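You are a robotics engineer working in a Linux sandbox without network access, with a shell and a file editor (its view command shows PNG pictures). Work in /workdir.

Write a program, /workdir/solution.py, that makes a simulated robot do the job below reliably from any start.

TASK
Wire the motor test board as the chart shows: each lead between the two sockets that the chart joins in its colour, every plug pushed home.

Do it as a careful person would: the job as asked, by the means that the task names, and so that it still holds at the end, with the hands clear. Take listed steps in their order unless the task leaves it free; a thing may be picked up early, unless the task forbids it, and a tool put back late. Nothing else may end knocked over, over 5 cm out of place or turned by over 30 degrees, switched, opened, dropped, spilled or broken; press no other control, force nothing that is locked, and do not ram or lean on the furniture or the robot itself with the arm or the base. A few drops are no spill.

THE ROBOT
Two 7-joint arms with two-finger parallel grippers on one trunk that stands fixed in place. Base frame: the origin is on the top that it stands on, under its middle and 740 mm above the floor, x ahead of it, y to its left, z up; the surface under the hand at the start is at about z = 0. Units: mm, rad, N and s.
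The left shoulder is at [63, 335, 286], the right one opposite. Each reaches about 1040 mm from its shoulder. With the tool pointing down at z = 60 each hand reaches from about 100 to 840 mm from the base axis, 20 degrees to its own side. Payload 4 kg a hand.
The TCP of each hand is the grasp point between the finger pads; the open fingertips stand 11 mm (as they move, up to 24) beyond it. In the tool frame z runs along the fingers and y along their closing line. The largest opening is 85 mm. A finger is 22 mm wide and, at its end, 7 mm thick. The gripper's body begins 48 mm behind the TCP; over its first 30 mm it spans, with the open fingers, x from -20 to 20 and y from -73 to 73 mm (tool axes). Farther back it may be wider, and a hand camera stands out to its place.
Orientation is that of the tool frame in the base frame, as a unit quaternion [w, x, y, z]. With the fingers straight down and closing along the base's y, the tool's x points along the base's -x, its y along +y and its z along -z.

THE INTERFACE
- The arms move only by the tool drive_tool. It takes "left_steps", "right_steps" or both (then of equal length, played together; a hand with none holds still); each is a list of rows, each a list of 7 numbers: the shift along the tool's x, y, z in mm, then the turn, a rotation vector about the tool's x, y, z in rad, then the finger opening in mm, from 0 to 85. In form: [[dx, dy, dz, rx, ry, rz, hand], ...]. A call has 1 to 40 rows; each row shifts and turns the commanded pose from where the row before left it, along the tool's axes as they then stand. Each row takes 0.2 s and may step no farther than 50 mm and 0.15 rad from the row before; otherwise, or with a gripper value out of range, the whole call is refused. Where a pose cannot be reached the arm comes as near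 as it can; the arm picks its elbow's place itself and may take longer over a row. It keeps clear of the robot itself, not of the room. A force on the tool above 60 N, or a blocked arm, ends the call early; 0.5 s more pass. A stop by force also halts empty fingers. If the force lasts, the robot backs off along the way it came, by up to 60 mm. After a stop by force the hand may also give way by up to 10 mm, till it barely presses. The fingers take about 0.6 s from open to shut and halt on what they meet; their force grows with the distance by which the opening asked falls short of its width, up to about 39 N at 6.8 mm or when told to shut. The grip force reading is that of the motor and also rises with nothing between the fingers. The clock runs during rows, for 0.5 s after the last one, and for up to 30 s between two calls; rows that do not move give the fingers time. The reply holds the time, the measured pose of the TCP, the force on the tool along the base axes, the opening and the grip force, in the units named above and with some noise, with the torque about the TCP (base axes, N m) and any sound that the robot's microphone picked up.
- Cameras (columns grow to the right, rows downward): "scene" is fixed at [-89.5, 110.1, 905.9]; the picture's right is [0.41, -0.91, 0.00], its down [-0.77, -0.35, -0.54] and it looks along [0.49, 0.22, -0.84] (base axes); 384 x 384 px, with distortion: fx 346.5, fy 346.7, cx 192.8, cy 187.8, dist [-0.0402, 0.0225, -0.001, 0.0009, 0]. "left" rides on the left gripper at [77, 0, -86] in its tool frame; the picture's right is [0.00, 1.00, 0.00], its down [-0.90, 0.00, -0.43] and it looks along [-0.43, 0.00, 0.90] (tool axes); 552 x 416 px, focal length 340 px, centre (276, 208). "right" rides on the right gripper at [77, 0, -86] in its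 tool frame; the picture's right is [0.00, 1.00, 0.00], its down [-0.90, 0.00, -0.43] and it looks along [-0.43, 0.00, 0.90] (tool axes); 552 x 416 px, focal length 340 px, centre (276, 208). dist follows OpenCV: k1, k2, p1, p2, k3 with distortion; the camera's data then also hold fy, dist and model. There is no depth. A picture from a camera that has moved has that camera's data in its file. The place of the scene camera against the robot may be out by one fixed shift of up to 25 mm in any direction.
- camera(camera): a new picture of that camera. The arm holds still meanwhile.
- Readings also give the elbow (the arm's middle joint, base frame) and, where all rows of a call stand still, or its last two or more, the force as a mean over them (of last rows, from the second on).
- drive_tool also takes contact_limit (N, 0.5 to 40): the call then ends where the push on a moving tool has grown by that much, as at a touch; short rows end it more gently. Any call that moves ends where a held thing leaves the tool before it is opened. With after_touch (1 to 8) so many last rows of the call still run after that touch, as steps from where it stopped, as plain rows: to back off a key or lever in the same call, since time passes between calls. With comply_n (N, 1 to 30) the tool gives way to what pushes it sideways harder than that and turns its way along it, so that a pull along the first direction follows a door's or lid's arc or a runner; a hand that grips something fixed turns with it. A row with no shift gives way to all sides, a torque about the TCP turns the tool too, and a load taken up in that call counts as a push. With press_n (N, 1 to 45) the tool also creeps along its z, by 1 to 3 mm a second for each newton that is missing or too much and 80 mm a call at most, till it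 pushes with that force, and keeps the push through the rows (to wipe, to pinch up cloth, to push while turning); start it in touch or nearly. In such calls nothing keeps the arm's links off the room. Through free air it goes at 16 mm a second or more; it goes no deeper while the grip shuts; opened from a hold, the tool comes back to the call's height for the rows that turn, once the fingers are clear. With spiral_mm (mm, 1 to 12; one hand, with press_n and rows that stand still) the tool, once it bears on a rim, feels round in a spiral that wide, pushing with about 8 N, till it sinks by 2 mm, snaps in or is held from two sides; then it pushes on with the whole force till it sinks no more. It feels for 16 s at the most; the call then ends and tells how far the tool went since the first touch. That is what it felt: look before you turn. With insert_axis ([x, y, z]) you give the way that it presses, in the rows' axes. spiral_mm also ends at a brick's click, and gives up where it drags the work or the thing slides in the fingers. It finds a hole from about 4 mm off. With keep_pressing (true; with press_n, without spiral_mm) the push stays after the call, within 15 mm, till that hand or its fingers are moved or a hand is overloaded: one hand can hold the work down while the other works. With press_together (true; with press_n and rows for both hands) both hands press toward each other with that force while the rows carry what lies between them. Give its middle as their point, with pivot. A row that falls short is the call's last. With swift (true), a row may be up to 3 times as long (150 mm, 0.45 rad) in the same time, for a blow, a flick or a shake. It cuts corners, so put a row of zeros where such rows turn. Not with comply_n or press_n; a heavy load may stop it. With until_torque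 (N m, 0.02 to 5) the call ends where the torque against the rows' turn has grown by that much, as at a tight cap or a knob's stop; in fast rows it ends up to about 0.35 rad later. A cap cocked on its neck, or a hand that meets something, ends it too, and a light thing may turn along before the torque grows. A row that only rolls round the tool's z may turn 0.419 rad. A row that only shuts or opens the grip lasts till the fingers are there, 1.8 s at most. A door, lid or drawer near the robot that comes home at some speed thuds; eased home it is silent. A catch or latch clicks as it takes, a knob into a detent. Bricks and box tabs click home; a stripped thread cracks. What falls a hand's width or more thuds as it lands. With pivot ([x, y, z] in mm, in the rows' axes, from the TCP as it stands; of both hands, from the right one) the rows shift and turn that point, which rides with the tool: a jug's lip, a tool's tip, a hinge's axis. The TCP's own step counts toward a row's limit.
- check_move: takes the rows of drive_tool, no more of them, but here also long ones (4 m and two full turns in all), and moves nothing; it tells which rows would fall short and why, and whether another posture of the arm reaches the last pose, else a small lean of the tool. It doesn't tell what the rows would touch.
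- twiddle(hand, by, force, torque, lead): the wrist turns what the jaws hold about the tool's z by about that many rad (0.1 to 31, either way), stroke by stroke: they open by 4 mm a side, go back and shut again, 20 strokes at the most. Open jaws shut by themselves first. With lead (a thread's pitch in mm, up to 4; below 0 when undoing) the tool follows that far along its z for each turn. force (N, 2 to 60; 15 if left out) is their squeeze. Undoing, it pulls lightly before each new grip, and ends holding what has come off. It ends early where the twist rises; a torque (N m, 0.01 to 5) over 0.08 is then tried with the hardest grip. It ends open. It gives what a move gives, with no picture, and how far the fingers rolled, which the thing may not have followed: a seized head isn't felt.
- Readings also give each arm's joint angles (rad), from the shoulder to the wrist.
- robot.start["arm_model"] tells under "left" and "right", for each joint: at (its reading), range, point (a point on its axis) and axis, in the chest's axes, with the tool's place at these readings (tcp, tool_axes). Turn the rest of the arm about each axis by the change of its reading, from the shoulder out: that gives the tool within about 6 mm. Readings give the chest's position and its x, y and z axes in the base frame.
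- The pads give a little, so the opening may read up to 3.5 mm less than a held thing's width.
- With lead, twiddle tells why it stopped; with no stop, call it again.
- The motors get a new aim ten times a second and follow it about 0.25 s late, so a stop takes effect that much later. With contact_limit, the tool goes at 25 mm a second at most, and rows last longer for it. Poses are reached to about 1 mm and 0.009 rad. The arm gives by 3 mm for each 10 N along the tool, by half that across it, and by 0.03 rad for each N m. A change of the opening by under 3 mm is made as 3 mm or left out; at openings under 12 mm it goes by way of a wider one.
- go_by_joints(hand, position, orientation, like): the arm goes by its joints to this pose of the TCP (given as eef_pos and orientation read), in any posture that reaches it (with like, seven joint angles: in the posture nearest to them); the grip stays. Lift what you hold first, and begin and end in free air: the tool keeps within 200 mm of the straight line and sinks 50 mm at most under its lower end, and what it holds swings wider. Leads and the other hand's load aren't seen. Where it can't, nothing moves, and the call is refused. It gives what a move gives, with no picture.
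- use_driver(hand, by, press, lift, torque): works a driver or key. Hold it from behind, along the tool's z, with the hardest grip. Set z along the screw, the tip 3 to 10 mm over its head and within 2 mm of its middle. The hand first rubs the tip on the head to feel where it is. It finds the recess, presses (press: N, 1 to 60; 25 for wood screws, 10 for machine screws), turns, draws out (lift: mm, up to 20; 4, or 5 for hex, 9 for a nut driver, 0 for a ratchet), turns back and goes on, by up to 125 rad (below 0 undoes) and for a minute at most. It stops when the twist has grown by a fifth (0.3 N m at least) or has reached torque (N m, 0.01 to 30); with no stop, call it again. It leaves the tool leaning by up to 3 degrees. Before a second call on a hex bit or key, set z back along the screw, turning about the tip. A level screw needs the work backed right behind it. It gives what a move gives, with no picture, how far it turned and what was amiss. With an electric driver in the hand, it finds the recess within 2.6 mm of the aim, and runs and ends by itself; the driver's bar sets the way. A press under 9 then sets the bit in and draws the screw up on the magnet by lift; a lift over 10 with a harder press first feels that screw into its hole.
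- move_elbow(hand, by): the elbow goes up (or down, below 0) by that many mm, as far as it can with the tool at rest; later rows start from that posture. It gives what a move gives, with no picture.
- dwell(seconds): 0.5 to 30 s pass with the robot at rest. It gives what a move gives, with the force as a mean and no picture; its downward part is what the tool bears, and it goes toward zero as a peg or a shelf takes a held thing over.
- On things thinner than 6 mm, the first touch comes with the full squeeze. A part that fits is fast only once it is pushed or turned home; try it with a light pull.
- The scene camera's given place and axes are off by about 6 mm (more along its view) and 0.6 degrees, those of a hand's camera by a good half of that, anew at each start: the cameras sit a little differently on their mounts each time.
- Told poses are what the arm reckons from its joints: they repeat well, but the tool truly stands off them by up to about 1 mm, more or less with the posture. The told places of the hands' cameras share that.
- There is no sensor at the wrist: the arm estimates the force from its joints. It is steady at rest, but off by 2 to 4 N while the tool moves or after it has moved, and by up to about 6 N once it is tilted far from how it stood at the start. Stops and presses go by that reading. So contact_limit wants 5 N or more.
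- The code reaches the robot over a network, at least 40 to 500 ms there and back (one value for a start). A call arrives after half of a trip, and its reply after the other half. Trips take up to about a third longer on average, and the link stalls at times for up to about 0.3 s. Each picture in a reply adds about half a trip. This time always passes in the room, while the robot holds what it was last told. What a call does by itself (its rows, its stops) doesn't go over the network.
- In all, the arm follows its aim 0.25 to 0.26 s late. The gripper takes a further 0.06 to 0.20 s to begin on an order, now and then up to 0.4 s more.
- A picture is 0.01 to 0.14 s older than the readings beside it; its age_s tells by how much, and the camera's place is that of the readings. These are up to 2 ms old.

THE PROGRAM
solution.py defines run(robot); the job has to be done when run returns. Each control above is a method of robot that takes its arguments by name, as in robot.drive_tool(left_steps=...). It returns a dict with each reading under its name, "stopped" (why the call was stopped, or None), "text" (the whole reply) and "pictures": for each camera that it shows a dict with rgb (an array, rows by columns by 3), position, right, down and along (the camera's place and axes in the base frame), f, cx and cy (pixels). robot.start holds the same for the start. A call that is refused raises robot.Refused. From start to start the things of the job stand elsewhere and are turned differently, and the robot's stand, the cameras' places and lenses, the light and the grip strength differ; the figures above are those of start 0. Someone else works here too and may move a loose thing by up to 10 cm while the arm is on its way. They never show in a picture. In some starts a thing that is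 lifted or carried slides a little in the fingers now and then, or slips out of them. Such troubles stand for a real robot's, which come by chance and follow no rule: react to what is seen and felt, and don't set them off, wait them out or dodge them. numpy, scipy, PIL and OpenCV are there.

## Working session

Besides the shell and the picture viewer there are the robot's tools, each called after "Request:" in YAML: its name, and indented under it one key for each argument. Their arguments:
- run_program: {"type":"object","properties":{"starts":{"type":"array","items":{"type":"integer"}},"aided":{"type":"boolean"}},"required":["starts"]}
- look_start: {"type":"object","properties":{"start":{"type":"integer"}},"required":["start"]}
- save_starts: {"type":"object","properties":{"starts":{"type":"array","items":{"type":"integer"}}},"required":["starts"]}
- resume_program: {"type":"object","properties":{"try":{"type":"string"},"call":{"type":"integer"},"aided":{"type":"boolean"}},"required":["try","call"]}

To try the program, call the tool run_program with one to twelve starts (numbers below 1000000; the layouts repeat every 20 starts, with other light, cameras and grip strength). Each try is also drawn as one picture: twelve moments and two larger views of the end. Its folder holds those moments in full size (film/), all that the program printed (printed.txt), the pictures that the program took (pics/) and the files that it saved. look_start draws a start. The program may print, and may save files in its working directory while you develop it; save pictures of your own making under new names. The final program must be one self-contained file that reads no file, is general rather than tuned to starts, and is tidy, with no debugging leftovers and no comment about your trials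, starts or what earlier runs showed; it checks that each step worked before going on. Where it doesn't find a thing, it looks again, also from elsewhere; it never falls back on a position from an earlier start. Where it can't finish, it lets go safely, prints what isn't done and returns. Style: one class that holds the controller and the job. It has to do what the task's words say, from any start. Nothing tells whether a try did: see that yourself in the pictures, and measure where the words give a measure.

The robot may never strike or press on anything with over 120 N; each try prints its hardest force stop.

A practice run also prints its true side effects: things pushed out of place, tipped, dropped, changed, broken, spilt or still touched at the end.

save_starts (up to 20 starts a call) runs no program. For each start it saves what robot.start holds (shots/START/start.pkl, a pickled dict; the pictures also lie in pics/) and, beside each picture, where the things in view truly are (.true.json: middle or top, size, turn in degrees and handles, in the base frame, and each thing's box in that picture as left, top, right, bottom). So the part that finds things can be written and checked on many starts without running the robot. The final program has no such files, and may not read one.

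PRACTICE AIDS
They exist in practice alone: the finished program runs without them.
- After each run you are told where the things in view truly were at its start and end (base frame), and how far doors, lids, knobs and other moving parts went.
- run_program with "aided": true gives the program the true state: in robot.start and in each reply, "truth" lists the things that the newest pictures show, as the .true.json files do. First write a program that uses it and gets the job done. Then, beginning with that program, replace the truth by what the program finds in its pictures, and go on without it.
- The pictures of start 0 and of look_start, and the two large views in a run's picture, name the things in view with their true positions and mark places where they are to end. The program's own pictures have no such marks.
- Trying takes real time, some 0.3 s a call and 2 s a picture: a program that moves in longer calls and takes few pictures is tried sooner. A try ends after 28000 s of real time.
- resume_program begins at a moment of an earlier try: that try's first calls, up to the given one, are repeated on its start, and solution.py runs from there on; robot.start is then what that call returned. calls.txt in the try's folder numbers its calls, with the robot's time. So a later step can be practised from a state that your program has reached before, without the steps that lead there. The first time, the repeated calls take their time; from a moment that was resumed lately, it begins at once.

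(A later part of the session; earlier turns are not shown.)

```bash
cd /workdir/dev; cat src/90_job.py
```

```text
    # Planning how it is plugged in

    def seats(self, hand, socket, azimuths=around(36)):
        """Tool poses that have the hand's plug home in a socket, and what each costs."""
        plugs = posed(frame(-UP, heading(azimuths)), self.socket(socket) + UP * BODY_HALF[2])
        poses = plugs @ np.linalg.inv(self.held.get(hand, holding(SLANT, GRIP_POINT)))
        costs = sum(self.awkward(hand, backed(poses, by), 19, 1, 14, BOARD_TOP) for by in (0, 70))
        return poses, costs + crushing(self.cables, poses)

    def clear_shift(self, hand, socket, seat):
        """The shift from a seat to where a plug can be lowered with no cable under it."""
        radius, way = combinations([0, 10, 20, 30], around(16))
        shifts = heading(way) * radius[:, None]
        places = self.socket(socket) + shifts
        cables = length(places[:, None, :2] - self.cables[:, :2]).min(1, initial=99)
        plugs = np.min([length(places - self.socket(other)) for other in self.plugged - {socket}] + [99 + radius], 0)
        costs = (4 * crowded(cables, -np.inf, 22) + crowded(plugs, 20, 26) + radius / 60
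                 + crowded(box_gaps(to_board(self.board, places), BOARD_BOXES[1:]), 10, 16)
                 + self.awkward(hand, shifted(seat, shifts + 20 * UP), 12, 2, 14, BOARD_TOP))
        return shifts[costs.argmin()] * (costs.min() < 100)

    def waiting_poses(self, seat):
        """Poses behind or beside a hand at its seat, for the hand with the lead's other plug; and their costs."""
        aside, slope, turn, lean = combinations(np.radians(np.arange(-90, 91, 30)), np.radians([30, 45, 60]),
                                                np.radians(np.arange(-90, 91, 30)), np.radians([15, 32]))
        way = azimuth_of(seat) + np.pi + aside
        places = placed(seat, GRIP_POINT[None]) + 130 * (heading(way) * np.cos(slope)[:, None] + np.outer(np.sin(slope), UP))
        costs = (aside ** 2 + turn ** 2) / 3 + abs(slope - 0.9) + snagging(self.cables, places - PIN_TIP * UP) / 20
        return posed(leaning(way + turn, lean), places, GRIP_POINT), costs

    def turning(self, hand, starts, seats, first):
        """What it costs to bring a lead's second plug round the first one, from starts to seats."""
        yaws = yaw_between(self.shoulder[hand], starts, seats)
        before, after = (bearing(poses[..., :3, 3] - self.socket(first)) for poses in (starts, seats))
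        facing = wrap(azimuth_of(starts) - before) + yaws - wrap(after - before)
        return facing ** 2 / 4 + np.abs(yaws) / 3 + 100 * (np.abs(facing) > 3.7)

    def second_way(self, hand, start, socket, first):
        """The best way for a lead's second plug round the first one and down beside its socket; or None."""
        anchor = self.socket(first) + UP * BODY_HALF[2]

        def highest(pose, share):
            away = placed(pose, GRIP_POINT[None])[0] - anchor
            return shifted(pose, UP * (share * np.sqrt(max(TETHER ** 2 - away[:2] @ away[:2], 60 ** 2)) - away[2]))

        seats, costs = self.seats(hand, socket)
        costs += self.turning(hand, start, seats, first)
        best, found = 50, None
        for index, share in itertools.product(np.argsort(costs), (1, 0.75)):
            if costs[index] < best - 0.5:
                low = shifted(seats[index], self.clear_shift(hand, socket, seats[index]) + 22 * UP)
                stops = [{hand: stop} for stop in (start, highest(start, share), highest(low, share), low)]
                legs = [self.ways(goals, starts, step=12, pivot=anchor) for starts, goals in zip(stops, stops[1:])]
                tips = placed(legs[1][hand], GRIP_POINT[None])[:, 0] - PIN_TIP * UP
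                cost = (costs[index] + self.awkward(hand, joined(legs)[hand], 12, 2, 14, BOARD_TOP).max() / 2
                        + snagging(self.cables, tips).max() / 20 + 1 - share)
                if cost < best:
                    best, found = cost, joined(legs)
        return found

    def beginnings(self):
        """The ways to begin plugging in: cost, hand, its socket and the other's, and both hands' poses."""
        sockets = self.chart[self.colour]
        for hand, (first, second) in itertools.product(HANDS, (sockets, sockets[::-1])):
            other = OTHER[hand]
            seats, seat_costs = self.seats(hand, first)
            goals, goal_costs = self.seats(other, second)
            for seat, seat_cost in zip(seats[seat_costs < 100], seat_costs[seat_costs < 100]):
                waits, costs = self.waiting_poses(seat)
                costs += (seat_cost + length(waits[:, :3, 3] - self.socket(second)) / 150
                          + (goal_costs + self.turning(other, waits[:, None], goals, first)).min(1))
                likely = np.argsort(costs)[:120]
                waits = waits[likely]
                costs = costs[likely] + self.awkward(other, waits, 12) + crowded(
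                    np.minimum(*(self.apart({hand: backed(seat, by), other: waits}) for by in (0, 70))), 10, 40)
                for index in np.argsort(costs)[:min(4, np.sum(costs < 50))]:
                    poses = {hand: seat, other: waits[index]}
                    stuck = max(170 - self.retreat(hand, poses)[-1][hand][2, 3], 0) / 25
                    yield costs[index] + stuck, hand, first, second, poses

    def make_plan(self):
        """Choose how the lead is plugged in and, to suit that, where each hand takes its hanging plug."""
        windings = {hand: self.winding(places.abreast) for hand, places in self.places.items()}
        plans = []
        for cost, hand, first, second, poses in self.beginnings():
            direction, number = self.winding(poses)
            plan = SimpleNamespace(cost=cost, hand=hand, first=first, second=second, poses=poses, hang={}, last=[])
            for taker, (directions, numbers) in windings.items():
                places = self.places[taker]
                costs = places.costs / 2 + np.abs(directions - direction) / 3 + 3 * (numbers != number)
                plan.cost += costs.min()
                plan.hang[taker] = places.centres[costs.argmin()], places.azimuths[costs.argmin()]
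                plan.last += [taker] * int(numbers[costs.argmin()] == number)
            plans.append(plan)
        for self.plan in sorted((plan for plan in plans if plan.cost < 50 and plan.last), key=lambda plan: plan.cost):
            if self.workable(self.plan):
                return
        raise Trouble(f"no way to bring the {self.colour} lead to its sockets")

    def workable(self, plan):
        """Whether there are free ways for all that a plan needs."""
        other = OTHER[plan.hand]
        stops = [self.stands(ABREAST, taker) for taker in plan.last] + [raised(plan.poses, OVERHEAD)]
        with self.supposing(self.plugged | {plan.first}):
            ways = self.second_way(other, plan.poses[other], plan.second, plan.first)
        if not ways or self.hindrance(raised(plan.poses, np.linspace(30, OVERHEAD, 4))).max() >= 100:
            return False
        retreat = self.retreat(plan.hand, plan.poses)[-1]
        _, rest = self.resting_pose(plan.hand, *ways[other][::-3])
        return (self.route_alone(plan.hand, rest, {**plan.poses, **retreat})
                and all(self.route_together(*ends) for ends in itertools.combinations(stops, 2)))

    def retreat(self, hand, poses):
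        """The stops on a hand's way out from among the leads: back along the fingers and then up,
        as far as the arm has it easy. The hand rights itself if that takes it farther."""
        stops, steps = [poses[hand]], np.arange(0, 151, 15)
        for way, least in ((-poses[hand][:3, 2], 5), (UP, 1)):
            ends = []
            for righting in (0, 0.002, 0.004):
                line = shifted(stops[-1] @ posed(turned(np.outer(steps, [0, righting, 0])), 0), np.outer(steps, way))
                costs = self.awkward(hand, line, 19) + crowded(self.apart({**poses, hand: line}), 10, 30)
                easy = ((costs < 1.2) | (np.diff(costs, prepend=0) < -1)) & (line[:, 2, 3] < 195)
                easy[:least] = True
                ends.append(line[np.logical_and.accumulate(easy)][-1])
                if ends[-1][2, 3] > 170:
                    break
            stops.append(max(ends, key=lambda end: end[2, 3]))
        return [{hand: stop} for stop in stops]

    # Plugging it in

    def plug_first(self):
        hand, socket, poses = self.plan.hand, self.plan.first, self.plan.poses
        turns = np.radians(np.arange(-20, 21, 5))
        seats, costs = self.seats(hand, socket, azimuth_of(poses[hand]) + turns)
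        seat = seats[np.argmin(costs + 3 * np.abs(turns) + crowded(self.apart({**poses, hand: seats}), 5, 40))]
        shift = self.clear_shift(hand, socket, seat)
        low = {hand: shifted(seat, shift + 22 * UP), OTHER[hand]: shifted(poses[OTHER[hand]], shift / 2 + 10 * UP)}
        if self.hindrance(raised(low, [10, OVERHEAD - 22])).max() >= 100:
            low = raised({**poses, hand: seat}, 22)
        self.carry(raised(poses, OVERHEAD))
        for holder in HANDS:
            self.check_hold(holder, self.picture(holder))
            if not insertable(self.held[holder]):
                raise Trouble(f"the {self.colour} plug has shifted in the fingers")
        self.follow(self.ways_through([self.poses(), raised(low, OVERHEAD - 22), low], step=15))
        self.insert(hand, socket)

    def plug_second(self, hand, socket, first):
        self.check_hold(hand, self.picture(hand))
        ways = self.second_way(hand, self.pose(hand), socket, first)
        if not ways:
            self.put_down(hand)
            raise Trouble(f"no way to bring the {self.colour} plug to {socket}")
        self.rest(OTHER[hand], *ways[hand][::-3])
        self.follow(ways)
        self.insert(hand, socket)
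        self.rest(hand)

    def hover(self, hand, place):
        """Set the held plug upright with its tip just over a place."""
        plug = posed(frame(-UP, self.pose(hand)[:3, 0]), place + UP * (PIN_TIP + 5))
        self.move(hand, plug @ np.linalg.inv(self.held[hand]), step=6)

    def tip(self, hand):
        return placed(self.pose(hand) @ self.held[hand], UP[None] * PIN_TIP)[0]

    def set_in(self, hand, socket):
        """Bring the pin into the socket; if it meets the rim, feel round for the hole."""
        self.hover(hand, self.socket(socket))
        view = self.picture(hand)
        self.check_hold(hand, view)
        place = self.socket(socket) + board_shift(view, self.board)
        self.hover(hand, place)
        self.snapped = False
        self.drive(self.ways({hand: shifted(self.pose(hand), -11 * UP)}, step=2), contact_limit=6)
        if place[2] - self.tip(hand)[2] < 2:
            self.press(hand, 15, spiral_mm=6)

    def see_plug(self, hand, socket, turns=(0,)):
        """Which way the plug between the fingers faces, and how far it is from home."""
        view = aligned(self.picture(hand), self.board)
        return standing_plug([view], self.colour, self.socket(socket), azimuth_of(self.pose(hand)) + np.radians(turns))

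    def push_home(self, hand, socket):
        """Press the plug down till it snaps home: each time harder, and giving way to what holds it from the side."""
        for force in (26, 35, 44):
            self.press(hand, force)
            if self.snapped:
                return
            felt = self.tip(hand)[2] - BOARD_TOP + PIN_TIP - BODY_HALF[2]
            if (felt + self.see_plug(hand, socket)[1]) / 2 > 10:
                raise Trouble(f"the {self.colour} plug has not found socket {socket}")
            for _ in range(3):
                side = np.array(self.now[f"{hand}_force"]) * [1, 1, 0]
                if length(side) > 4:
                    self.drive(self.ways({hand: shifted(self.pose(hand), np.clip(0.13 * side, -2, 2))}))
                if self.snapped:
                    return

    def insert(self, hand, socket):
        """Set the plug into the socket beside it, push it home and let go."""
        self.raise_elbows([hand])
        self.set_in(hand, socket)
        self.push_home(hand, socket)
        self.leave(hand, socket)

    def leave(self, hand, socket):
        """Let go of a plug in its socket, and see whether it stays home."""
        self.grip(hand, 19)
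        self.plugged.add(socket)
        self.inspected = False
        self.standing[socket] = self.see_plug(hand, socket, np.arange(-36, 37, 6))
        if self.snapped or socket in self.mended and self.standing[socket][1] < PROUD:
            self.home.add(socket)
        self.withdraw(hand)

    # Getting out from among the leads

    def way_back(self, hand):
        return self.ways_through(self.retreat(hand, self.poses()), step=10)

    def way_up(self, hand):
        """The way straight up for a hand with a plug: till its lead hangs free if it can, or a little if it is low."""
        pose = self.pose(hand)
        heights = np.arange(0, max((320 if self.dangling(hand) else 110) - pose[2, 3], 1), 10)
        way = shifted(pose, np.outer(heights, UP))
        easy = (posture(self.shoulder[hand], way).ease > 0) & (self.apart({**self.poses(), hand: way}) > 5)
        return {hand: way[np.logical_and.accumulate(easy | (heights < 25))]}

    def slip_out(self, hand, way, limits=(15, 25, 40)):
        """Take the hand along way(hand), feeling for a pull, and slip sideways from a lead
        that is caught; each time it may pull harder. Tells whether it got out."""
        middle = backed(self.pose(hand), 40)
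        for limit, side in [(limits[0], 0), *itertools.product(limits, (-1, 1))]:
            aside = middle @ posed(yawed(0.4 * side), side * np.array([0, 45, 0]))
            if side and self.hindrance({hand: aside}) < 100:
                self.drive(self.ways({hand: aside}, step=5), contact_limit=limit)
            if not self.drive(way(hand), contact_limit=limit):
                return True
        return False

    def withdraw(self, hand):
        if not self.slip_out(hand, self.way_back):
            raise Trouble(f"a lead is caught on the {hand} hand")

    def rise(self, hand):
        if not self.slip_out(hand, self.way_up):
            raise Trouble(f"the {self.colour} lead is caught")

    # Checking and mending

    def inspect(self):
        """Look the board over: see where the cables run and how each plug stands. What seems amiss gets a closer look."""
        views = [aligned(self.look(on_board(self.board, [-5, -35 * aside, 50]), 285, yawed(self.board[2]) @ [ahead, aside, -1]), self.board)
                 for ahead, aside in ((0.25, 0.7), (0.75, 0), (0.25, -0.7))]
        begun = [colour for colour in self.chart if colour == self.colour or self.plugged & set(self.chart[colour])]
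        # The white cable cannot be told from the board.
        self.strands = {colour: cable_points(views, colour, self.board) if colour in HUES
                        else arch(*map(self.socket, self.chart[colour])) for colour in begun}
        for colour in begun:
            for socket in self.chart[colour]:
                seen = self.sighted(views, colour, socket)
                home = seen and socket in self.home and max(seen[1], self.standing[socket][1]) < PROUD
                if not home and (seen or socket in self.plugged):
                    self.judge(colour, socket)
        self.inspected = True

    def sighted(self, views, colour, socket):
        """Which way the plug in a socket faces in these views, and how far it is from home; None if there is none."""
        if occupied(views, colour, self.socket(socket)) > (-0.05 if socket in self.plugged else 0.3):
            return standing_plug(views, colour, self.socket(socket))
        return None

    def judge(self, colour, socket):
        """Look closely whether a socket has its plug, and whether that is still home."""
        seen = self.sighted(self.closer_views(socket), colour, socket)
        if seen:
            self.plugged.add(socket)
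            self.standing[socket] = seen
        else:
            self.plugged.discard(socket)
        if not seen or seen[1] > PROUD * (1 + self.mended.count(socket)):
            self.home.discard(socket)

    def closer_views(self, socket):
        """Two slanting views of a socket, past whatever stands round it."""
        place, cables = self.socket(socket), KDTree(np.vstack(list(self.strands.values())))

        def hiding(eyes):
            sights = unit(eyes - place)
            lines = place + np.multiply.outer([0, 14, 28], UP)[:, None, None] + sights * np.arange(24, 160, 4)[:, None]
            blocked = (cables.query(lines)[0] < 6) | (box_gaps(to_board(self.board, lines), self.boxes()) < 2)
            return 4 * blocked.any(-1).mean(0) + 15 * np.maximum(sights[:, 0, 2] - 0.8, 0)

        return [aligned(self.look(place + 15 * UP, 260, yawed(self.board[2]) @ [0.6, aside, -1], hiding=hiding), self.board)
                for aside in (-0.6, 0.6)]

    def regrip(self, socket):
        """Take a plug again as it stands in its socket; gives the hand that has it."""
        azimuth, proud = self.standing[socket]
        quarter, turn = combinations(around(4), np.radians([0, -10, 10, -20, 20]))
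        options = []
        for hand in HANDS:
            with self.supposing(self.plugged - {socket}):
                seats, costs = self.seats(hand, socket, azimuth + quarter + turn)
            gaps = box_gaps(placed(np.linalg.inv(seats), self.cables), FINGER_PATH).min(-1, initial=99)
            costs += 4 * crowded(gaps, -np.inf, 15) + 5 * np.abs(turn)
            costs += [3 * sum(length(seat[:3, 3] - place) < 3 for place in self.shunned) for seat in seats]
            options.append((costs.min(), hand, seats[costs.argmin()]))
        cost, hand, seat = min(options, key=lambda option: option[0])
        if cost >= 100:
            raise Trouble(f"the plug in socket {socket} cannot be reached")
        self.shunned.append(seat[:3, 3])
        seat = shifted(seat, proud * UP)
        stops = self.retreat(hand, {hand: seat, OTHER[hand]: self.resting_pose(OTHER[hand], seat)[1]})
        self.rest(OTHER[hand], *(stop[hand] for stop in stops))
        self.opening[hand] = 24.0
        self.travel(hand, stops[2][hand])
        self.home.discard(socket)
        self.inspected = self.snapped = False
        if not self.drive(self.ways_through([self.poses([hand]), stops[1], stops[0]], step=5), contact_limit=12):
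            self.grip(hand, 0)
        if not 10 < self.width(hand) < 13.5:
            self.leave(hand, socket)
            raise Trouble(f"the fingers missed the plug in socket {socket}")
        self.held[hand] = holding(SLANT, GRIP_POINT)
        return hand

    def unplug(self, socket):
        """Pull a plug out; it stays in the hand, which is given."""
        hand = self.regrip(socket)
        self.drive(self.ways({hand: shifted(self.pose(hand), 34 * UP)}, step=2))
        self.check_hold(hand, self.picture(hand))
        if self.tip(hand)[2] < BOARD_TOP + 2:
            self.leave(hand, socket)
            raise Trouble(f"the plug in socket {socket} does not come out")
        self.plugged.remove(socket)
        return hand

    def take_up(self, socket):
        """Take a lead off the board by the one plug that is in. If another lead has got between the fingers, put it back."""
        hand = self.unplug(socket)
        over = self.pose(hand)
        if not self.slip_out(hand, self.way_back, [15]):
            self.move(hand, over, step=10)
            self.insert(hand, socket)
            raise Trouble(f"another lead is caught with the {self.colour} plug")
        self.rise(hand)

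    def mend(self, socket):
        """Press a plug that is not home; if that was tried, pull it out to set it in afresh."""
        self.mended.append(socket)
        if self.mended.count(socket) % 2:
            hand = self.regrip(socket)
            self.push_home(hand, socket)
            self.leave(hand, socket)
        else:
            self.unplug(socket)

    # The job

    def faults(self, colour):
        return [socket for socket in self.chart[colour] if socket not in self.home]

    def advance(self):
        """Do the next step with the lead in work."""
        sockets = self.chart[self.colour]
        done = [socket for socket in sockets if socket in self.plugged]
        unfit = [hand for hand, hold in self.held.items() if not insertable(hold)]
        if len(self.held) == 2:
            if unfit or list(self.held)[-1] not in self.plan.last:
                self.hand_over((unfit or self.plan.last)[0])
            else:
                self.plug_first()
        elif self.held and done:
            self.plug_second(*self.held, *set(sockets) - set(done), *done)
        elif self.held and slant_of(*self.held.values()) < 0:
            self.put_down(*self.held)
        elif self.held:
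            self.take(OTHER[next(iter(self.held))])
        elif not self.inspected:
            self.inspect()
        elif len(done) == 2:
            self.mend(self.faults(self.colour)[0])
        elif done:
            with self.supposing(self.plugged - set(done)):
                self.make_plan()
            self.take_up(*done)
        else:
            self.make_plan()
            self.pick()

    def put_down(self, hand):
        """Let go of the hand's plug: low over the table if its lead hangs free, else where it is."""
        if self.dangling(hand):
            self.lay_down(hand)
        else:
            self.inspected = False
        self.grip(hand, 30)
        self.overview = []
        self.withdraw(hand)

    def regroup(self):
        """After a trouble: see what the hands still hold, and bring them clear."""
        self.overview = []
        for hand in HANDS:
            if self.opening[hand] == 0 and self.width(hand) < 8:
                self.grip(hand, 22)
                self.inspected = False
        for hand in sorted(HANDS, key=lambda hand: hand in self.held):
            if self.dangling(hand):
                self.rise(hand)
            elif hand in self.held:
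                self.drive(self.way_up(hand))
            elif self.pose(hand)[2, 3] < 150:
                self.withdraw(hand)
        for hand in HANDS:
            if self.board is not None and (hand not in self.held or self.dangling(hand) and self.contorted(hand)):
                self.rest(hand)

    def attempt(self, step, *arguments):
        """Do a step; tells whether it worked. It fails too where its pictures show too little to reckon with."""
        troubles = (Trouble, self.robot.Refused, ValueError, cv2.error)
        try:
            step(*arguments)
            return True
        except troubles as trouble:
            print(f"Trouble: {trouble}")
        with contextlib.suppress(*troubles):
            self.regroup()
        return False

    def let_go(self):
        for hand in list(self.held):
            if not self.attempt(self.put_down, hand):
                self.grip(hand, 30)

    def wire(self, colour):
        """Work on a lead till both its plugs are seen to be home. Where a step keeps failing, let go and begin anew."""
        self.colour, self.shunned = colour, []
        failures = 0
        for _ in range(32):
            if failures == 7 or self.inspected and not self.faults(colour):
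                break
            failures = 0 if self.attempt(self.advance) else failures + 1
            if failures == 3:
                self.let_go()
        self.let_go()

    def work(self):
        for step in (self.find_board, self.read_chart):
            if not any(self.attempt(step) for _ in range(3)):
                print("Not done: no lead is plugged in.")
                return
        self.places = {hand: self.hanging_places(hand) for hand in HANDS}
        # From the middle of the board outwards, so that the hands need not reach over leads that are in.
        order = sorted(self.chart, key=lambda colour: sum(length(SOCKETS[socket]) for socket in self.chart[colour]))
        failures = dict.fromkeys(order, 0)
        for _ in range(3 * len(order)):
            left = [colour for colour in order if self.faults(colour) and failures[colour] < 3]
            if left:
                self.wire(min(left, key=failures.get))
                failures[self.colour] += bool(self.faults(self.colour))
        for hand in HANDS:
            self.attempt(self.rest, hand)
        for colour in order:
            for socket in self.faults(colour):
                print(f"Not done: the {colour} plug is not home in socket {socket}.")
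```

```bash
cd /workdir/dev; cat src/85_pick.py
```

```text
    # Picking a lead up

    def best_pick(self, plugs, views, hands):
        """The best of the ways to take one of these lying plugs from above: cost, hand, tool pose and plug."""
        holds, hold_costs = flat_holds()
        options = [(40, None, None, None)]
        for plug, hand in itertools.product(plugs, hands):
            middle = plug.pose[:3, 3]
            poses = posed(frame(plug.pose[:3, 2] * [1, 1, 0], UP), middle) @ np.linalg.inv(holds)
            floor = BOARD_TOP if middle[2] > BOARD_TOP else 0
            costs = (self.awkward(hand, poses, 22, 1, 20, floor) + self.awkward(hand, shifted(poses, 45 * UP), 30, 3, 10)
                     + self.awkward(hand, shifted(poses, 150 * UP), 85, 3) + hold_costs
                     + 40 * clutter(views, self.colour, plug.pose) + 30 * max(1.6 - plug.merit, 0)
                     + 3 * sum(np.sum(length(poses[:, :3, 3] - place) < [[4], [30]], 0) for place in self.shunned))
            pose = poses[costs.argmin()]
            options.append((costs.min() + self.resting_pose(OTHER[hand], *above(pose))[0] / 3, hand, pose, plug.pose))
        return min(options, key=lambda option: option[0])

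    def plug_near(self, views, plug, reach, turn):
        """The lying plug of the lead in work that these views show near where it was seen, turned this much at most."""
        middle = to_board(self.board, plug[:3, 3])[:2]
        plugs = lying_plugs(views, self.colour, self.board, middle - reach, middle + reach,
                            bearing(plug[:3, 2]) + np.arange(-turn, turn, 0.19))
        if not plugs:
            raise Trouble(f"the {self.colour} plug is not where it was seen")
        return max(plugs, key=lambda seen: seen.merit - length(seen.pose[:3, 3] - plug[:3, 3]) / 400)

    def survey(self):
        """Find the best way to take the lead in work: in the latest views of the table, else in new ones."""
        for spots in ((), *SURVEYS):
            if spots:
                self.overview = [self.look(on_board(self.board, [x, y, 0]), 420) for x, y in spots]
            if self.overview:
                plugs = lying_plugs(self.overview, self.colour, self.board, (-380, -520), (330, 520))
                _, hand, pose, plug = self.best_pick(plugs, self.overview, HANDS)
                if hand:
                    return hand, pose, plug
        raise Trouble(f"no {self.colour} plug is seen within reach")

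    def pick(self):
        """Take the lead by a plug from above, and lift it till it hangs."""
        hand, pose, plug = self.survey()
        try:
            plug = self.pinch(hand, pose, plug)
        except Trouble:
            self.shunned.append(pose[:3, 3])
            raise
        if len(self.strands.pop(self.colour, ())) > 10:
            self.rise(hand)
        else:
            self.lift(hand, plug)

    def pinch(self, hand, pose, plug):
        """Come down on a lying plug, looking again on the way, and grip it; gives its pose."""
        self.rest(OTHER[hand], *above(pose))
        for height, opening, reach, turn in ((150, 85.0, 110, np.pi), (45, 30.0, 20, 0.38)):
            self.opening[hand] = opening
            self.travel(hand, shifted(pose, UP * height))
            views = [self.picture(hand)]
            _, _, pose, plug = self.best_pick([self.plug_near(views, plug, reach, turn)], views, [hand])
            if pose is None:
                raise Trouble(f"the {self.colour} plug cannot be reached")
        self.travel(hand, shifted(pose, UP * 45))
        self.opening[hand] = 22.0
        self.move(hand, shifted(pose, UP * 20), step=8)
        blocked = self.drive(self.ways({hand: pose}, step=4), contact_limit=9)
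        if not blocked or self.pose(hand)[2, 3] < pose[2, 3] + 2:
            self.grip(hand, 0)
        if not 10 < self.width(hand) < 17.6:      # It may lie on an edge.
            self.grip(hand, 22)
            raise Trouble(f"the fingers missed the {self.colour} plug")
        self.held[hand] = np.linalg.inv(pose) @ plug
        return plug

    def lift(self, hand, plug):
        """Lift a plug, if possible towards its lead's middle, till the lead hangs."""
        self.move(hand, shifted(self.pose(hand), 60 * UP), step=25, gentle=True)
        back, height, turn = combinations([100, 50, 0, -50], [290, 260], [0, -0.5, 0.5])
        tops = posed(leaning(azimuth_of(self.pose(hand)) + turn), plug[:3, 3] - np.outer(back, plug[:3, 2]) + np.outer(height, UP))
        options = [self.ways({hand: top}, step=25, gentle=True) for top in tops]
        costs = [self.awkward(hand, ways[hand][3:], 12).max() for ways in options] - (back + height) / 100 + np.abs(turn)
        if costs.min() < 90:
            self.follow(options[costs.argmin()])

    def lay_down(self, hand):
        """Lay the lead that hangs from the hand on the table, where its plug can be taken again with ease."""
        x, y, way = combinations(np.arange(-200, 201, 40), [-300, -250, -200, 200, 250, 300], [0, np.pi])
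        plugs = posed(frame(heading(self.board[2] + way), UP), on_board(self.board, np.column_stack([x, y, 0 * x + 6])))
        holds, _ = flat_holds()
        lows = shifted(plugs, 24 * UP) @ np.linalg.inv(holds[int(self.held[hand][0, 2] < 0)])
        highs = shifted(lows, 230 * UP - 170 * plugs[:, :3, 2])
        retakes = plugs @ np.linalg.inv(holds[0])
        costs = (self.awkward(hand, lows, 30) + self.awkward(hand, highs, 30) + self.awkward(hand, shifted(lows, 100 * UP), 30)
                 + np.min([self.awkward(taker, retakes, 22, 1, 60, 0) + self.awkward(taker, shifted(retakes, 150 * UP), 85)
                           for taker in HANDS], 0) + length(highs[:, :3, 3] - self.pose(hand)[:3, 3]) / 400)
        if self.overview:
            costs += [20 * clutter(self.overview, self.colour, plug) for plug in plugs]
        self.rest(OTHER[hand], highs[costs.argmin()], lows[costs.argmin()])
        self.travel(hand, highs[costs.argmin()])
        self.move(hand, lows[costs.argmin()], step=15)

    # Passing it between the hands

    def hanging_places(self, taker):
        """For each side from which this hand may come, the roomiest place for it to watch and take a hanging plug."""
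        x, y, z, azimuth = combinations(np.arange(-200, 201, 40), np.arange(-360, 361, 40), [130, 170, 210], around(24))
        centres = on_board(self.board, np.column_stack([x, y, z]))
        ground = to_board(self.board, centres - np.multiply.outer([0, 1.3, 2], heading(azimuth) * z[:, None]))
        gaps = box_gaps(ground * [1, 1, 0], np.concatenate([BOARD_BOXES, BENCH_BOXES[1:]]))
        costs = np.hypot(x, y) / 500 + crowded(gaps, -np.inf, 70).sum(0) / 2 + 100 * ((gaps[0] < 70) & (z < 200))

        def poses(hand, stand):
            return station(centres[costs < 100], azimuth[costs < 100] + np.pi * (hand != taker), *stand)

        holder, takes, holds = OTHER[taker], (*REACH_IN, *WATCH, LET_GO, ABREAST), (HOLD_FLAT, HOLD_UPRIGHT, ABREAST)
        for hand, stand in [*itertools.product([taker], takes), *itertools.product([holder], holds), (taker, HOLD_UPRIGHT), (holder, LET_GO)]:
            costs[costs < 100] += self.awkward(hand, poses(hand, stand), 85, 15, 50)
        for pair in [*itertools.product(takes[:-1], [HOLD_UPRIGHT]), (ABREAST, ABREAST)]:
            costs[costs < 100] += crowded(self.apart({taker: poses(taker, pair[0]), holder: poses(holder, pair[1])}), 5, 30)
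        best = costs.reshape(-1, 24).argmin(0) * 24 + np.arange(24)
        return SimpleNamespace(centres=centres[best], azimuths=azimuth[best], costs=costs[best],
                               abreast=abreast(centres[best], azimuth[best] + np.pi * (taker == "right")))

    def stand(self, hand, stand, taker):
        centre, azimuth = self.plan.hang[taker]
        return station(centre, azimuth + np.pi * (hand != taker), *stand)

    def stands(self, stand, taker):
        return {hand: self.stand(hand, stand, taker) for hand in HANDS}

    def watch(self, hand):
        """Look at the hanging plug from two sides in turn till it is still; gives its pose and the last views."""
        views, last = [], None
        for stand, least in zip(WATCH * 7, np.linspace(1.25, 0.9, 14)):
            self.travel(hand, self.stand(hand, stand, hand))
            views = [*views[-1:], self.picture(hand)]
            plug = hanging_plug(views, self.colour, self.plan.hang[hand][0], least) if len(views) == 2 else None
            if plug is not None and last is not None and length(plug[:3, 3] - last[:3, 3]) < 2:
                return plug, views
            last = plug
        raise Trouble(f"no {self.colour} plug is seen to hang still")

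    def reach_for(self, hand, plug, bulge):
        """The best tool pose for taking a hanging plug pin down, whose cable bulges this far towards the hand."""
        turn, slant, roll = combinations(np.radians(np.arange(-60, 61, 5)), SLANT + np.radians([0, 2, 4, 6, 8]),
                                         np.radians([0, -14, 14]))
        azimuth = self.plan.hang[hand][1]
        faces = posed(frame(plug[:3, 2], heading(azimuth + turn)), plug[:3, 3])
        poses = faces @ posed(turned(np.outer(roll, [1, 0, 0])), 0) @ np.linalg.inv(holding(slant, GRIP_POINT))
        askew = np.abs(wrap(4 * bearing(faces[:, :3, 0] @ plug[:3, :3]))) / 4
        cable = plug[:3, 3] + bulge * heading(azimuth) + np.outer(np.arange(90, 140, 4), UP)
        brushing = np.maximum(2 - box_gaps(placed(np.linalg.inv(poses), cable), HAND_BACK).min(1), 0)
        gaps = self.apart({hand: poses, OTHER[hand]: self.pose(OTHER[hand])})
        costs = (self.awkward(hand, poses, 85) + self.awkward(hand, backed(poses, 30), 85) + crowded(gaps, 5, 20)
                 + 8 * askew ** 2 + np.abs(turn) + 7 * (slant - SLANT) + 5 * np.abs(roll) + brushing / 3)
        if costs.min() >= 100:
            raise Trouble(f"the hanging {self.colour} plug cannot be reached")
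        return poses[costs.argmin()]

    def close_in(self, hand, bulge):
        """Bring the open fingers round the hanging plug without pushing it away; gives its pose."""
        for extra, least in ((0, 0.2), (8, 0.15), (16, 0.1)):
            plug, views = self.watch(hand)
            self.move(hand, backed(self.reach_for(hand, plug, bulge + extra), 30), step=25)
            plug, _ = fit_plug([*views, self.picture(hand)], self.colour, plug, [3, 3, 3, 0.15, 0.15, 0.2])
            self.move(hand, self.reach_for(hand, plug, bulge + extra), step=10)
            seen, support = fit_plug([self.picture(hand)], self.colour, plug, [3, 3, 3, 0.03, 0.03, 0.1])
            if support > least and length(seen[:3, 3] - plug[:3, 3]) < 6:
                return seen
        raise Trouble(f"the hanging {self.colour} plug is not seen between the fingers")

    def take(self, hand):
        """Take the plug that hangs from the other hand, pin down."""
        holder = OTHER[hand]
        self.opening[hand] = 85.0
        flat = slant_of(self.held[holder]) > 1
        self.travel(holder, self.stand(holder, HOLD_FLAT if flat else HOLD_UPRIGHT, hand))
        plug = self.close_in(hand, 0 if flat else 10)
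        self.grip(hand, 0)
        if not 10 < self.width(hand) < 13.5:
            self.grip(hand, 85)
            raise Trouble(f"the fingers missed the hanging {self.colour} plug")
        hold = np.linalg.inv(self.pose(hand)) @ plug
        self.held[hand] = holding(slant_of(hold), hold[:3, 3] * [1, 0, 1])
        self.check_hold(hand, self.picture(hand))
        self.follow(self.ways(self.stands(ABREAST, hand), step=25))

    def check_hold(self, hand, view):
        """See how the plug sits in the fingers now."""
        expected = self.pose(hand) @ self.held[hand]
        plug, _ = fit_plug([view], self.colour, expected, [2, 0.7, 2, 0.02, 0.03, 0.02])
        self.held[hand] = np.linalg.inv(self.pose(hand)) @ plug

    def hand_over(self, hand):
        """Let this hand's plug go, so that it hangs from the other hand."""
        taker = hand if self.winding(self.stands(ABREAST, hand))[1] == self.winding(self.poses())[1] else OTHER[hand]
        self.carry(self.stands(ABREAST, taker))
        self.follow(self.ways({hand: self.stand(hand, LET_GO, taker),
                               OTHER[hand]: self.stand(OTHER[hand], HOLD_UPRIGHT, taker)}, step=25))
        self.grip(hand, 85)
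        self.move(hand, backed(self.pose(hand), 50), step=15)
```

```bash
cd /workdir/dev; cat src/80_class.py
```

```text
class Wiring:
    """The robot's controller, and the job of wiring the board."""

    def __init__(self, robot):
        self.robot = robot
        self.now = robot.start
        chest, axes = np.array(self.now["chest position"]), np.array(self.now["chest axes"])
        self.shoulder = {h: chest + np.array(self.now["arm_model"][h]["point"][1]) @ axes for h in HANDS}
        self.opening = {hand: 85.0 for hand in HANDS}
        self.camera_error = {hand: np.zeros(6) for hand in HANDS}
        self.white = {hand: np.ones(3) for hand in HANDS}
        self.board = None       # x, y and yaw
        self.chart = {}         # colour: its two sockets
        self.places = {}        # hand: the places where it could take a hanging plug
        self.plan = None        # how the lead in work is passed between the hands and plugged in
        self.overview = []      # the latest views of the table
        self.colour = None      # the lead in work
        self.held = {}          # hand: the pose of its plug in the tool frame
        self.plugged = set()    # sockets that have their plug
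        self.home = set()       # those of them whose plug is home
        self.standing = {}      # socket: its plug's azimuth and how far it is from home, when last seen
        self.inspected = True   # whether the board was looked over since anything on it may have changed
        self.snapped = False    # whether the plug in work was heard to snap home, and not to come out again
        self.strands = {}       # colour: points on its lead, where that was last seen over the board
        self.shunned = []       # places from which the hand could not take a plug of the lead in work
        self.mended = []        # sockets whose plug needed mending, once for each time

    # Readings

    def pose(self, hand):
        w, x, y, z = self.now[f"{hand}_orientation"]
        return posed(Rotation.from_quat([x, y, z, w]).as_matrix(), np.array(self.now[f"{hand}_eef_pos"], float))

    def poses(self, hands=HANDS):
        return {hand: self.pose(hand) for hand in hands}

    def roll(self, hand):
        return self.now[f"{hand}_joint angles"][6] * JOINT_SIGNS[hand][6]

    def contorted(self, hand):
        """Whether the arm's shoulder or wrist has turned over."""
        angles = self.now[f"{hand}_joint angles"]
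        return abs(angles[2]) > 1.5 or angles[5] < 0

    def width(self, hand):
        return self.now[f"{hand}_gripper_width"]

    def listen(self, reply):
        """Note whether a reply tells of a plug that snaps home or pops out, and pass it on."""
        for sound in re.findall("snap|pop", " ".join(re.findall("heard: .*", reply.get("text", "")))):
            self.snapped = sound == "snap"
        return reply

    def picture(self, hand):
        picture = self.listen(self.robot.camera(camera=hand))["pictures"][hand]
        view = corrected(view_of(picture, hand), self.camera_error[hand])
        view.white = self.white[hand]
        return view

    def socket(self, name):
        return on_board(self.board, [*SOCKETS[name], BOARD_TOP])

    def dangling(self, hand):
        """Whether a lead hangs free from this hand."""
        return list(self.held) == [hand] and not self.plugged & set(self.chart[self.colour])

    @property
    def cables(self):
        """Points on the leads over the board, but for the one in work."""
        return np.vstack([np.zeros((0, 3)), *(points for colour, points in self.strands.items() if colour != self.colour)])

    # Planning

    @contextlib.contextmanager
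    def supposing(self, plugged):
        """Reckon for a while as if just these sockets had their plugs."""
        before, self.plugged = self.plugged, plugged
        try:
            yield
        finally:
            self.plugged = before

    def boxes(self):
        """All that stands on and round the board, as boxes in its frame."""
        plugs = [[[x - half, y - half, 0], [x + half, y + half, BOARD_TOP + height]]
                 for x, y in map(SOCKETS.get, self.plugged) for half, height in ((7, 28), (3, 40))]
        return np.concatenate([BOARD_BOXES, BENCH_BOXES, np.reshape(plugs, (-1, 2, 3))])

    def room(self, hand, poses, opening, floor=-1.0):
        """How far the hand and its arm are, at each pose, from the things that rise above a floor."""
        middles, radii = arm_balls(self.shoulder[hand], poses)
        robot = (length(middles[..., :2]) - radii - 60).min(-1)
        for shoulder in self.shoulder.values():
            beside = middles[..., :len(HAND_BALLS), :] - shoulder
            beside[..., 2] = np.maximum(beside[..., 2], 0)
            robot = np.minimum(robot, (length(beside) - HAND_BALLS[:, 3] - 65).min(-1))
        if self.board is None:
            return robot
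        boxes = self.boxes()
        boxes = boxes[boxes[:, 1, 2] > floor]
        bulk = box_gaps(to_board(self.board, middles), boxes) - radii
        bulk[..., -6] -= ELBOW_PLAY
        fingers = box_gaps(to_board(self.board, placed(poses, finger_points(opening))), boxes)
        return np.minimum(robot, np.minimum(bulk.min(-1), fingers.min(-1)))

    def apart(self, poses):
        """How far the two arms are from each other at these poses (one or many a hand)."""
        return ball_gaps(*(arm_balls(self.shoulder[hand], poses[hand]) for hand in HANDS))

    def winding(self, poses):
        """The direction from the right hand to the left one (0 if that is to the left), and a number that pairs
        of poses share if the hands can carry a lead from one to the other with no wrist meeting its stop."""
        direction = wrap(bearing(poses["left"][..., :3, 3] - poses["right"][..., :3, 3]) - np.pi / 2)
        number = 0
        for hand, outwards in zip(HANDS, (direction + np.pi / 2, direction - np.pi / 2)):
            arm = posture(self.shoulder[hand], poses[hand])
            azimuth = outwards + wrap(azimuth_of(poses[hand]) - outwards)
            number = 10 * number + np.round((azimuth - arm.swing + arm.roll) / (2 * np.pi))
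        return direction, number

    def awkward(self, hand, poses, opening, need=10.0, want=30.0, floor=-1.0):
        """A cost for each pose: 0 if easy and roomy, 100 or more if not to be used."""
        return (crowded(posture(self.shoulder[hand], poses).ease, 0, 0.25)
                + crowded(self.room(hand, poses, opening, floor), need, want))

    def hindrance(self, poses, others=None):
        """A cost for passing through each of these poses of one hand or both."""
        both = {**(others or self.poses()), **poses}
        costs = crowded(self.apart(both), 4, 30)
        for hand, own in poses.items():
            costs = costs + self.awkward(hand, own, 12 if len(poses) == 2 or others else self.opening[hand], 2, 30)
            if self.board is not None:
                lowest = lead_under(own, self.held[hand])[..., -1, :] if self.dangling(hand) else own[..., :3, 3] - 40 * UP
                leads = [[[*-BOARD_HALF, 0], [*BOARD_HALF, 140 if self.plugged else 90]]]
                gaps = box_gaps(to_board(self.board, lowest), np.concatenate([leads, BENCH_BOXES]))
                costs += 2 * crowded(gaps, -np.inf, 30)
        for hand in filter(self.dangling, () if others else HANDS):
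            lead = lead_under(both[hand], self.held[hand]), np.full(6, 20)
            costs += 3 * crowded(ball_gaps(lead, arm_balls(self.shoulder[OTHER[hand]], both[OTHER[hand]])), -np.inf, 20)
        return costs

    def ways(self, goals, starts=None, step=40.0, gentle=False, pivot=None):
        """Each hand's poses, row by row, from where it is (or from starts) to its goal. One hand goes
        straight or round a pivot; two swing round their middle, so that a lead between them stays slack."""
        starts = starts or self.poses(goals)
        if len(goals) == 2:
            pivots = [np.mean([end[h][:3, 3] for h in HANDS], 0) for end in (starts, goals)]
            yaws = {h: yaw_tied(starts[h], goals[h], pivots) for h in goals}
        elif pivot is None:
            pivots, yaws = None, {h: wrap(azimuth_of(goals[h]) - azimuth_of(starts[h])) for h in goals}
        else:
            pivots, yaws = [pivot] * 2, {h: yaw_between(self.shoulder[h], starts[h], goals[h]) for h in goals}
        return paced(lambda shares: {h: between(starts[h], goals[h], yaws[h], shares, pivots) for h in goals}, step, gentle)

    def ways_through(self, stops, **options):
        """The hands' ways through these stops (each a pose for every hand)."""
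        return joined([self.ways(goals, starts, **options) for starts, goals in zip(stops, stops[1:])])

    def route(self, stops, leg, others=None):
        """The best ways from the first of these stops to the second by any of the others, with leg(i, j)
        as the ways from one to another; None if there are none. Legs are tried as they seem of use."""
        spans = []
        for hand, poses in stops.items():
            places, rolls = poses[:, :3, 3], posture(self.shoulder[hand], poses).roll
            spans += [length(places[:, None] - places) / 40, np.abs(rolls[:, None] - rolls) / 0.145]
        own = self.hindrance(stops, others)
        costs = 3 + np.max(spans, 0) * (1 + np.minimum(own[:, None], own).clip(0, 6))
        legs, best, least = {}, None, 1e4
        for _ in range(150 * (own[1] < 100)):
            totals, before = dijkstra(costs, indices=0, return_predecessors=True)
            if totals[1] > 0.8 * least:
                break
            chain = [1]
            while chain[0]:
                chain.insert(0, before[chain[0]])
            pairs = list(zip(chain, chain[1:]))
            for pair in set(pairs) - set(legs):
                legs[pair] = leg(*pair)
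                met = self.hindrance(legs[pair], others)
                met[np.logical_and.accumulate((met >= 100) & (met < met[0] + 10))] = 6
                costs[pair] = 3 + np.sum(1 + 2 * met[1:]) + 1e4 * (met.max() >= 100)
            if sum(costs[pair] for pair in pairs) < least:
                best, least = pairs, sum(costs[pair] for pair in pairs)
        return best and joined([legs[pair] for pair in best])

    def route_alone(self, hand, goal, starts=None):
        """The best way for one hand to a far pose, over or round whatever is between."""
        shoulder, ends = self.shoulder[hand], np.array([(starts or self.poses())[hand], goal])
        swing, radius, height, roll = combinations(np.radians(np.arange(-100, 101, 20)), [330, 430, 530], [250, 350, 450],
                                                   np.linspace(*posture(shoulder, ends).roll, 2))
        upright = posed(leaning(azimuth_of(ends)), ends[:, :3, 3])
        vias = np.concatenate([backed(ends, 50), backed(ends, 110)]
                              + [shifted(poses, UP * by) for poses in (ends, upright) for by in (40, 100, 180, 260)]
                              + [posed(leaning(swing - roll), shoulder * [1, 1, 0] + heading(swing) * radius[:, None] + np.outer(height, UP))])
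        stops = np.concatenate([ends, vias[self.hindrance({hand: vias}, starts) < 100]])
        joints = posture(shoulder, stops).joints
        if not starts:
            joints[0, 6] = self.roll(hand) + wrap(joints[0, 6] - self.roll(hand))
        return self.route({hand: stops}, lambda i, j: paced(
            lambda shares: {hand: tool_poses(shoulder, joints[i] + np.outer(shares, joints[j] - joints[i]))},
            40, self.dangling(hand)), starts)

    def route_together(self, starts, goals):
        """The best ways for both hands to far poses, with a lead between them."""
        x, y, z, azimuth = combinations(np.arange(-160, 161, 80), np.arange(-320, 321, 80), [130, 210], around(18))
        vias = abreast(on_board(self.board, np.column_stack([x, y, z])), azimuth)
        vias = stacked(*(raised(end, [50, 110, 170]) for end in (starts, goals)), vias)
        vias = chosen(vias, self.winding(vias)[1] == self.winding(starts)[1])
        stops = stacked(starts, goals, chosen(vias, self.hindrance(vias) < 100))
        return self.route(stops, lambda i, j: self.ways(chosen(stops, j), chosen(stops, i), step=30))

    def resting_pose(self, hand, *others):
        """The cost of the hand's best pose high up and clear of these poses of the other one, and that pose."""
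        swing, radius, height, twist = combinations(np.radians(np.arange(-90, 91, 15)), [340, 400], [70, 160], [-1.6, 0, 1.6])
        places = self.shoulder[hand] + heading(swing) * radius[:, None] + np.outer(height, UP)
        poses = posed(leaning(swing + twist), places)
        gaps = self.apart({hand: poses[:, None], OTHER[hand]: np.array(others)}).min(1)
        costs = (self.awkward(hand, poses, 85, 20, 60) + 3 * crowded(gaps, 35, 200) + np.abs(twist) / 20
                 + np.maximum(600 - length(places[:, :2] - self.board[:2]), 0) / 300
                 + length(places - self.pose(hand)[:3, 3]) / 2000)
        return costs.min(), poses[costs.argmin()]

    # Moving

    def drive(self, ways, **options):
        """Lead the hands along their ways; tells why the move was stopped, or None."""
        rows = {hand: rows_along(way, self.opening[hand]) for hand, way in ways.items()}
        for first in range(0, min(map(len, rows.values())), 40):
            self.now = self.listen(self.robot.drive_tool(
                **{f"{hand}_steps": steps[first:first + 40].tolist() for hand, steps in rows.items()}, **options))
            if any(self.width(hand) < 8 for hand in self.held):
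                raise Trouble("a plug has slipped from the fingers")
            if self.now["stopped"]:
                return self.now["stopped"]
        return None

    def arrived(self, hand, goal):
        miss = np.linalg.inv(goal) @ self.pose(hand)
        return length(miss[:3, 3]) < 4 and length(turn_of(miss[:3, :3])) < 0.04

    def follow(self, ways):
        """Lead the hands along their ways, and see that they get to the end."""
        goals = {hand: way[-1] for hand, way in ways.items()}
        for _ in range(2):
            stopped = self.drive(ways)
            if stopped:
                raise Trouble(f"a move was stopped: {stopped}")
            if all(self.arrived(hand, goal) for hand, goal in goals.items()):
                return
            self.raise_elbows(goals)
            ways = self.ways(goals)
        raise Trouble("a hand fell short of its pose")

    def move(self, hand, goal, **options):
        self.follow(self.ways({hand: goal}, **options))

    def raise_elbows(self, hands):
        for hand in hands:
            sag = posture(self.shoulder[hand], self.pose(hand)).elbow[2] - self.now[f"{hand}_elbow"][2]
            if sag > 12:
                self.now = self.robot.move_elbow(hand=hand, by=float(min(sag + 10, 400)))

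    def travel(self, hand, goal):
        """Take one hand to a far pose, and see that its elbow is up there."""
        other = OTHER[hand]
        if not self.arrived(hand, goal):
            if other not in self.held and self.board is not None and self.apart({hand: goal, other: self.pose(other)}) < 30:
                self.rest(other, goal)
            ways = self.route_alone(hand, goal)
            if not ways:
                raise Trouble(f"no free way for the {hand} hand")
            if stopped := self.drive(ways):
                raise Trouble(f"a move was stopped: {stopped}")
        self.raise_elbows([hand])
        arm = posture(self.shoulder[hand], goal)
        if length(self.now[f"{hand}_elbow"] - arm.elbow) > 120 or not self.arrived(hand, goal):
            self.settle(hand, goal)

    def carry(self, goals):
        """Take both hands, with the lead between them, to far poses."""
        if not all(self.arrived(hand, goal) for hand, goal in goals.items()):
            ways = self.route_together(self.poses(), goals)
            if not ways:
                raise Trouble(f"no free way for the {self.colour} lead")
            self.follow(ways)

    def settle(self, hand, goal):
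        """Go by the joints to a pose nearby, into the posture with the elbow up."""
        x, y, z, w = Rotation.from_matrix(goal[:3, :3]).as_quat()
        like = posture(self.shoulder[hand], goal).joints * JOINT_SIGNS[hand]
        try:
            self.now = self.robot.go_by_joints(hand=hand, position=goal[:3, 3].tolist(),
                                               orientation=[w, x, y, z], like=like.tolist())
        except self.robot.Refused:
            pass
        if not self.arrived(hand, goal):
            raise Trouble(f"the {hand} hand cannot reach its pose")

    def grip(self, hand, opening):
        self.opening[hand] = float(opening)
        if opening > 0:
            self.held.pop(hand, None)
        self.now = self.listen(self.robot.drive_tool(**{f"{hand}_steps": [[0, 0, 0, 0, 0, 0, self.opening[hand]]]}))

    def press(self, hand, force, **options):
        """Push straight down with this force."""
        down = -self.pose(hand)[2, :3]
        self.drive({hand: np.array([self.pose(hand)] * 7)}, press_n=force, insert_axis=down.tolist(), **options)

    def rest(self, hand, *coming):
        """Take the hand out of the way of the other one, and of the poses that it is going to."""
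        cost, pose = self.resting_pose(hand, self.pose(OTHER[hand]), *coming)
        if cost >= 100:
            raise Trouble(f"no room for the {hand} hand")
        self.travel(hand, pose)
        if self.contorted(hand):
            self.settle(hand, pose)

    def look(self, target, distance, sight=-UP, hands=HANDS, roll=None, hiding=None):
        """A picture of the target from about this direction, by the hand that has it easiest;
        roll is wanted of its last joint, and hiding(camera places) is a cost for what is in the way."""
        poses, off = viewing_poses(target, distance, unit(sight))
        common = 2 * off + 100 * (poses[:, 2, 2] > -0.45) + (hiding(placed(poses, CAMERA_AT[None])) if hiding else 0)
        options = []
        for hand in hands:
            rolls = posture(self.shoulder[hand], poses).roll
            costs = (common + self.awkward(hand, poses, 85, 20, 60) + length(poses[:, :3, 3] - self.pose(hand)[:3, 3]) / 1500
                     + (np.abs(rolls - self.roll(hand)) / 8 if roll is None else np.abs(rolls - roll)))
            options.append((costs.min(), hand, poses[costs.argmin()]))
        cost, hand, pose = min(options, key=lambda option: option[0])
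        if cost >= 100:
            raise Trouble("no pose to look from")
        if self.board is not None:
            self.rest(OTHER[hand], pose)
        self.opening[hand] = 85.0
        self.travel(hand, pose)
        return self.picture(hand)

    # The board and the chart

    def find_board(self):
        """Find the board, and learn from its sockets how each hand's camera truly sits."""
        middle = sum(self.pose(hand)[:3, 3] for hand in HANDS) / 2 * [1, 1, 0]
        elsewhere = (self.look(middle + shift, 450, hands=[hand]) for shift, hand in (
            ([-130, 0, 0], HANDS[int(middle[1] < 0)]), ([-100, 220, 0], "left"), ([-100, -220, 0], "right"),
            ([60, 120, 0], "left"), ([60, -120, 0], "right")))
        first = (view_of(self.robot.start["pictures"][hand], hand) for hand in HANDS)
        for view in itertools.chain(first, elsewhere):
            board, count = match_board(socket_spots(view))
            if count >= 9:
                self.board = board
                break
        else:
            raise Trouble("the board is not to be seen")
        target = on_board(self.board, [-15, 0, BOARD_TOP])
        views = {}
        for hand in HANDS:
            rolls = np.array([2.3, 0.8, -0.8, -2.3]) * (1 if self.roll(hand) > 0 else -1)
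            views[hand] = [self.look(target, distance, hands=[hand], roll=roll)
                           for roll, distance in zip(rolls, (330, 220, 330, 220))]
        self.board, self.camera_error = fit_board(views["left"] + views["right"], self.board)
        self.white = {hand: board_white(views[hand], self.board) for hand in HANDS}

    def read_chart(self):
        for distance, aside, down in ((420, 0, 0.75), (380, 0.3, 0.6), (380, -0.3, 0.6), (340, 0, 0.5)):
            sight = yawed(self.board[2]) @ [1, aside, -down]
            self.chart = chart_pairs(self.look(on_board(self.board, [290, 0, 130]), distance, sight), self.board)
            if self.chart:
                return
        raise Trouble("the chart cannot be read")
```

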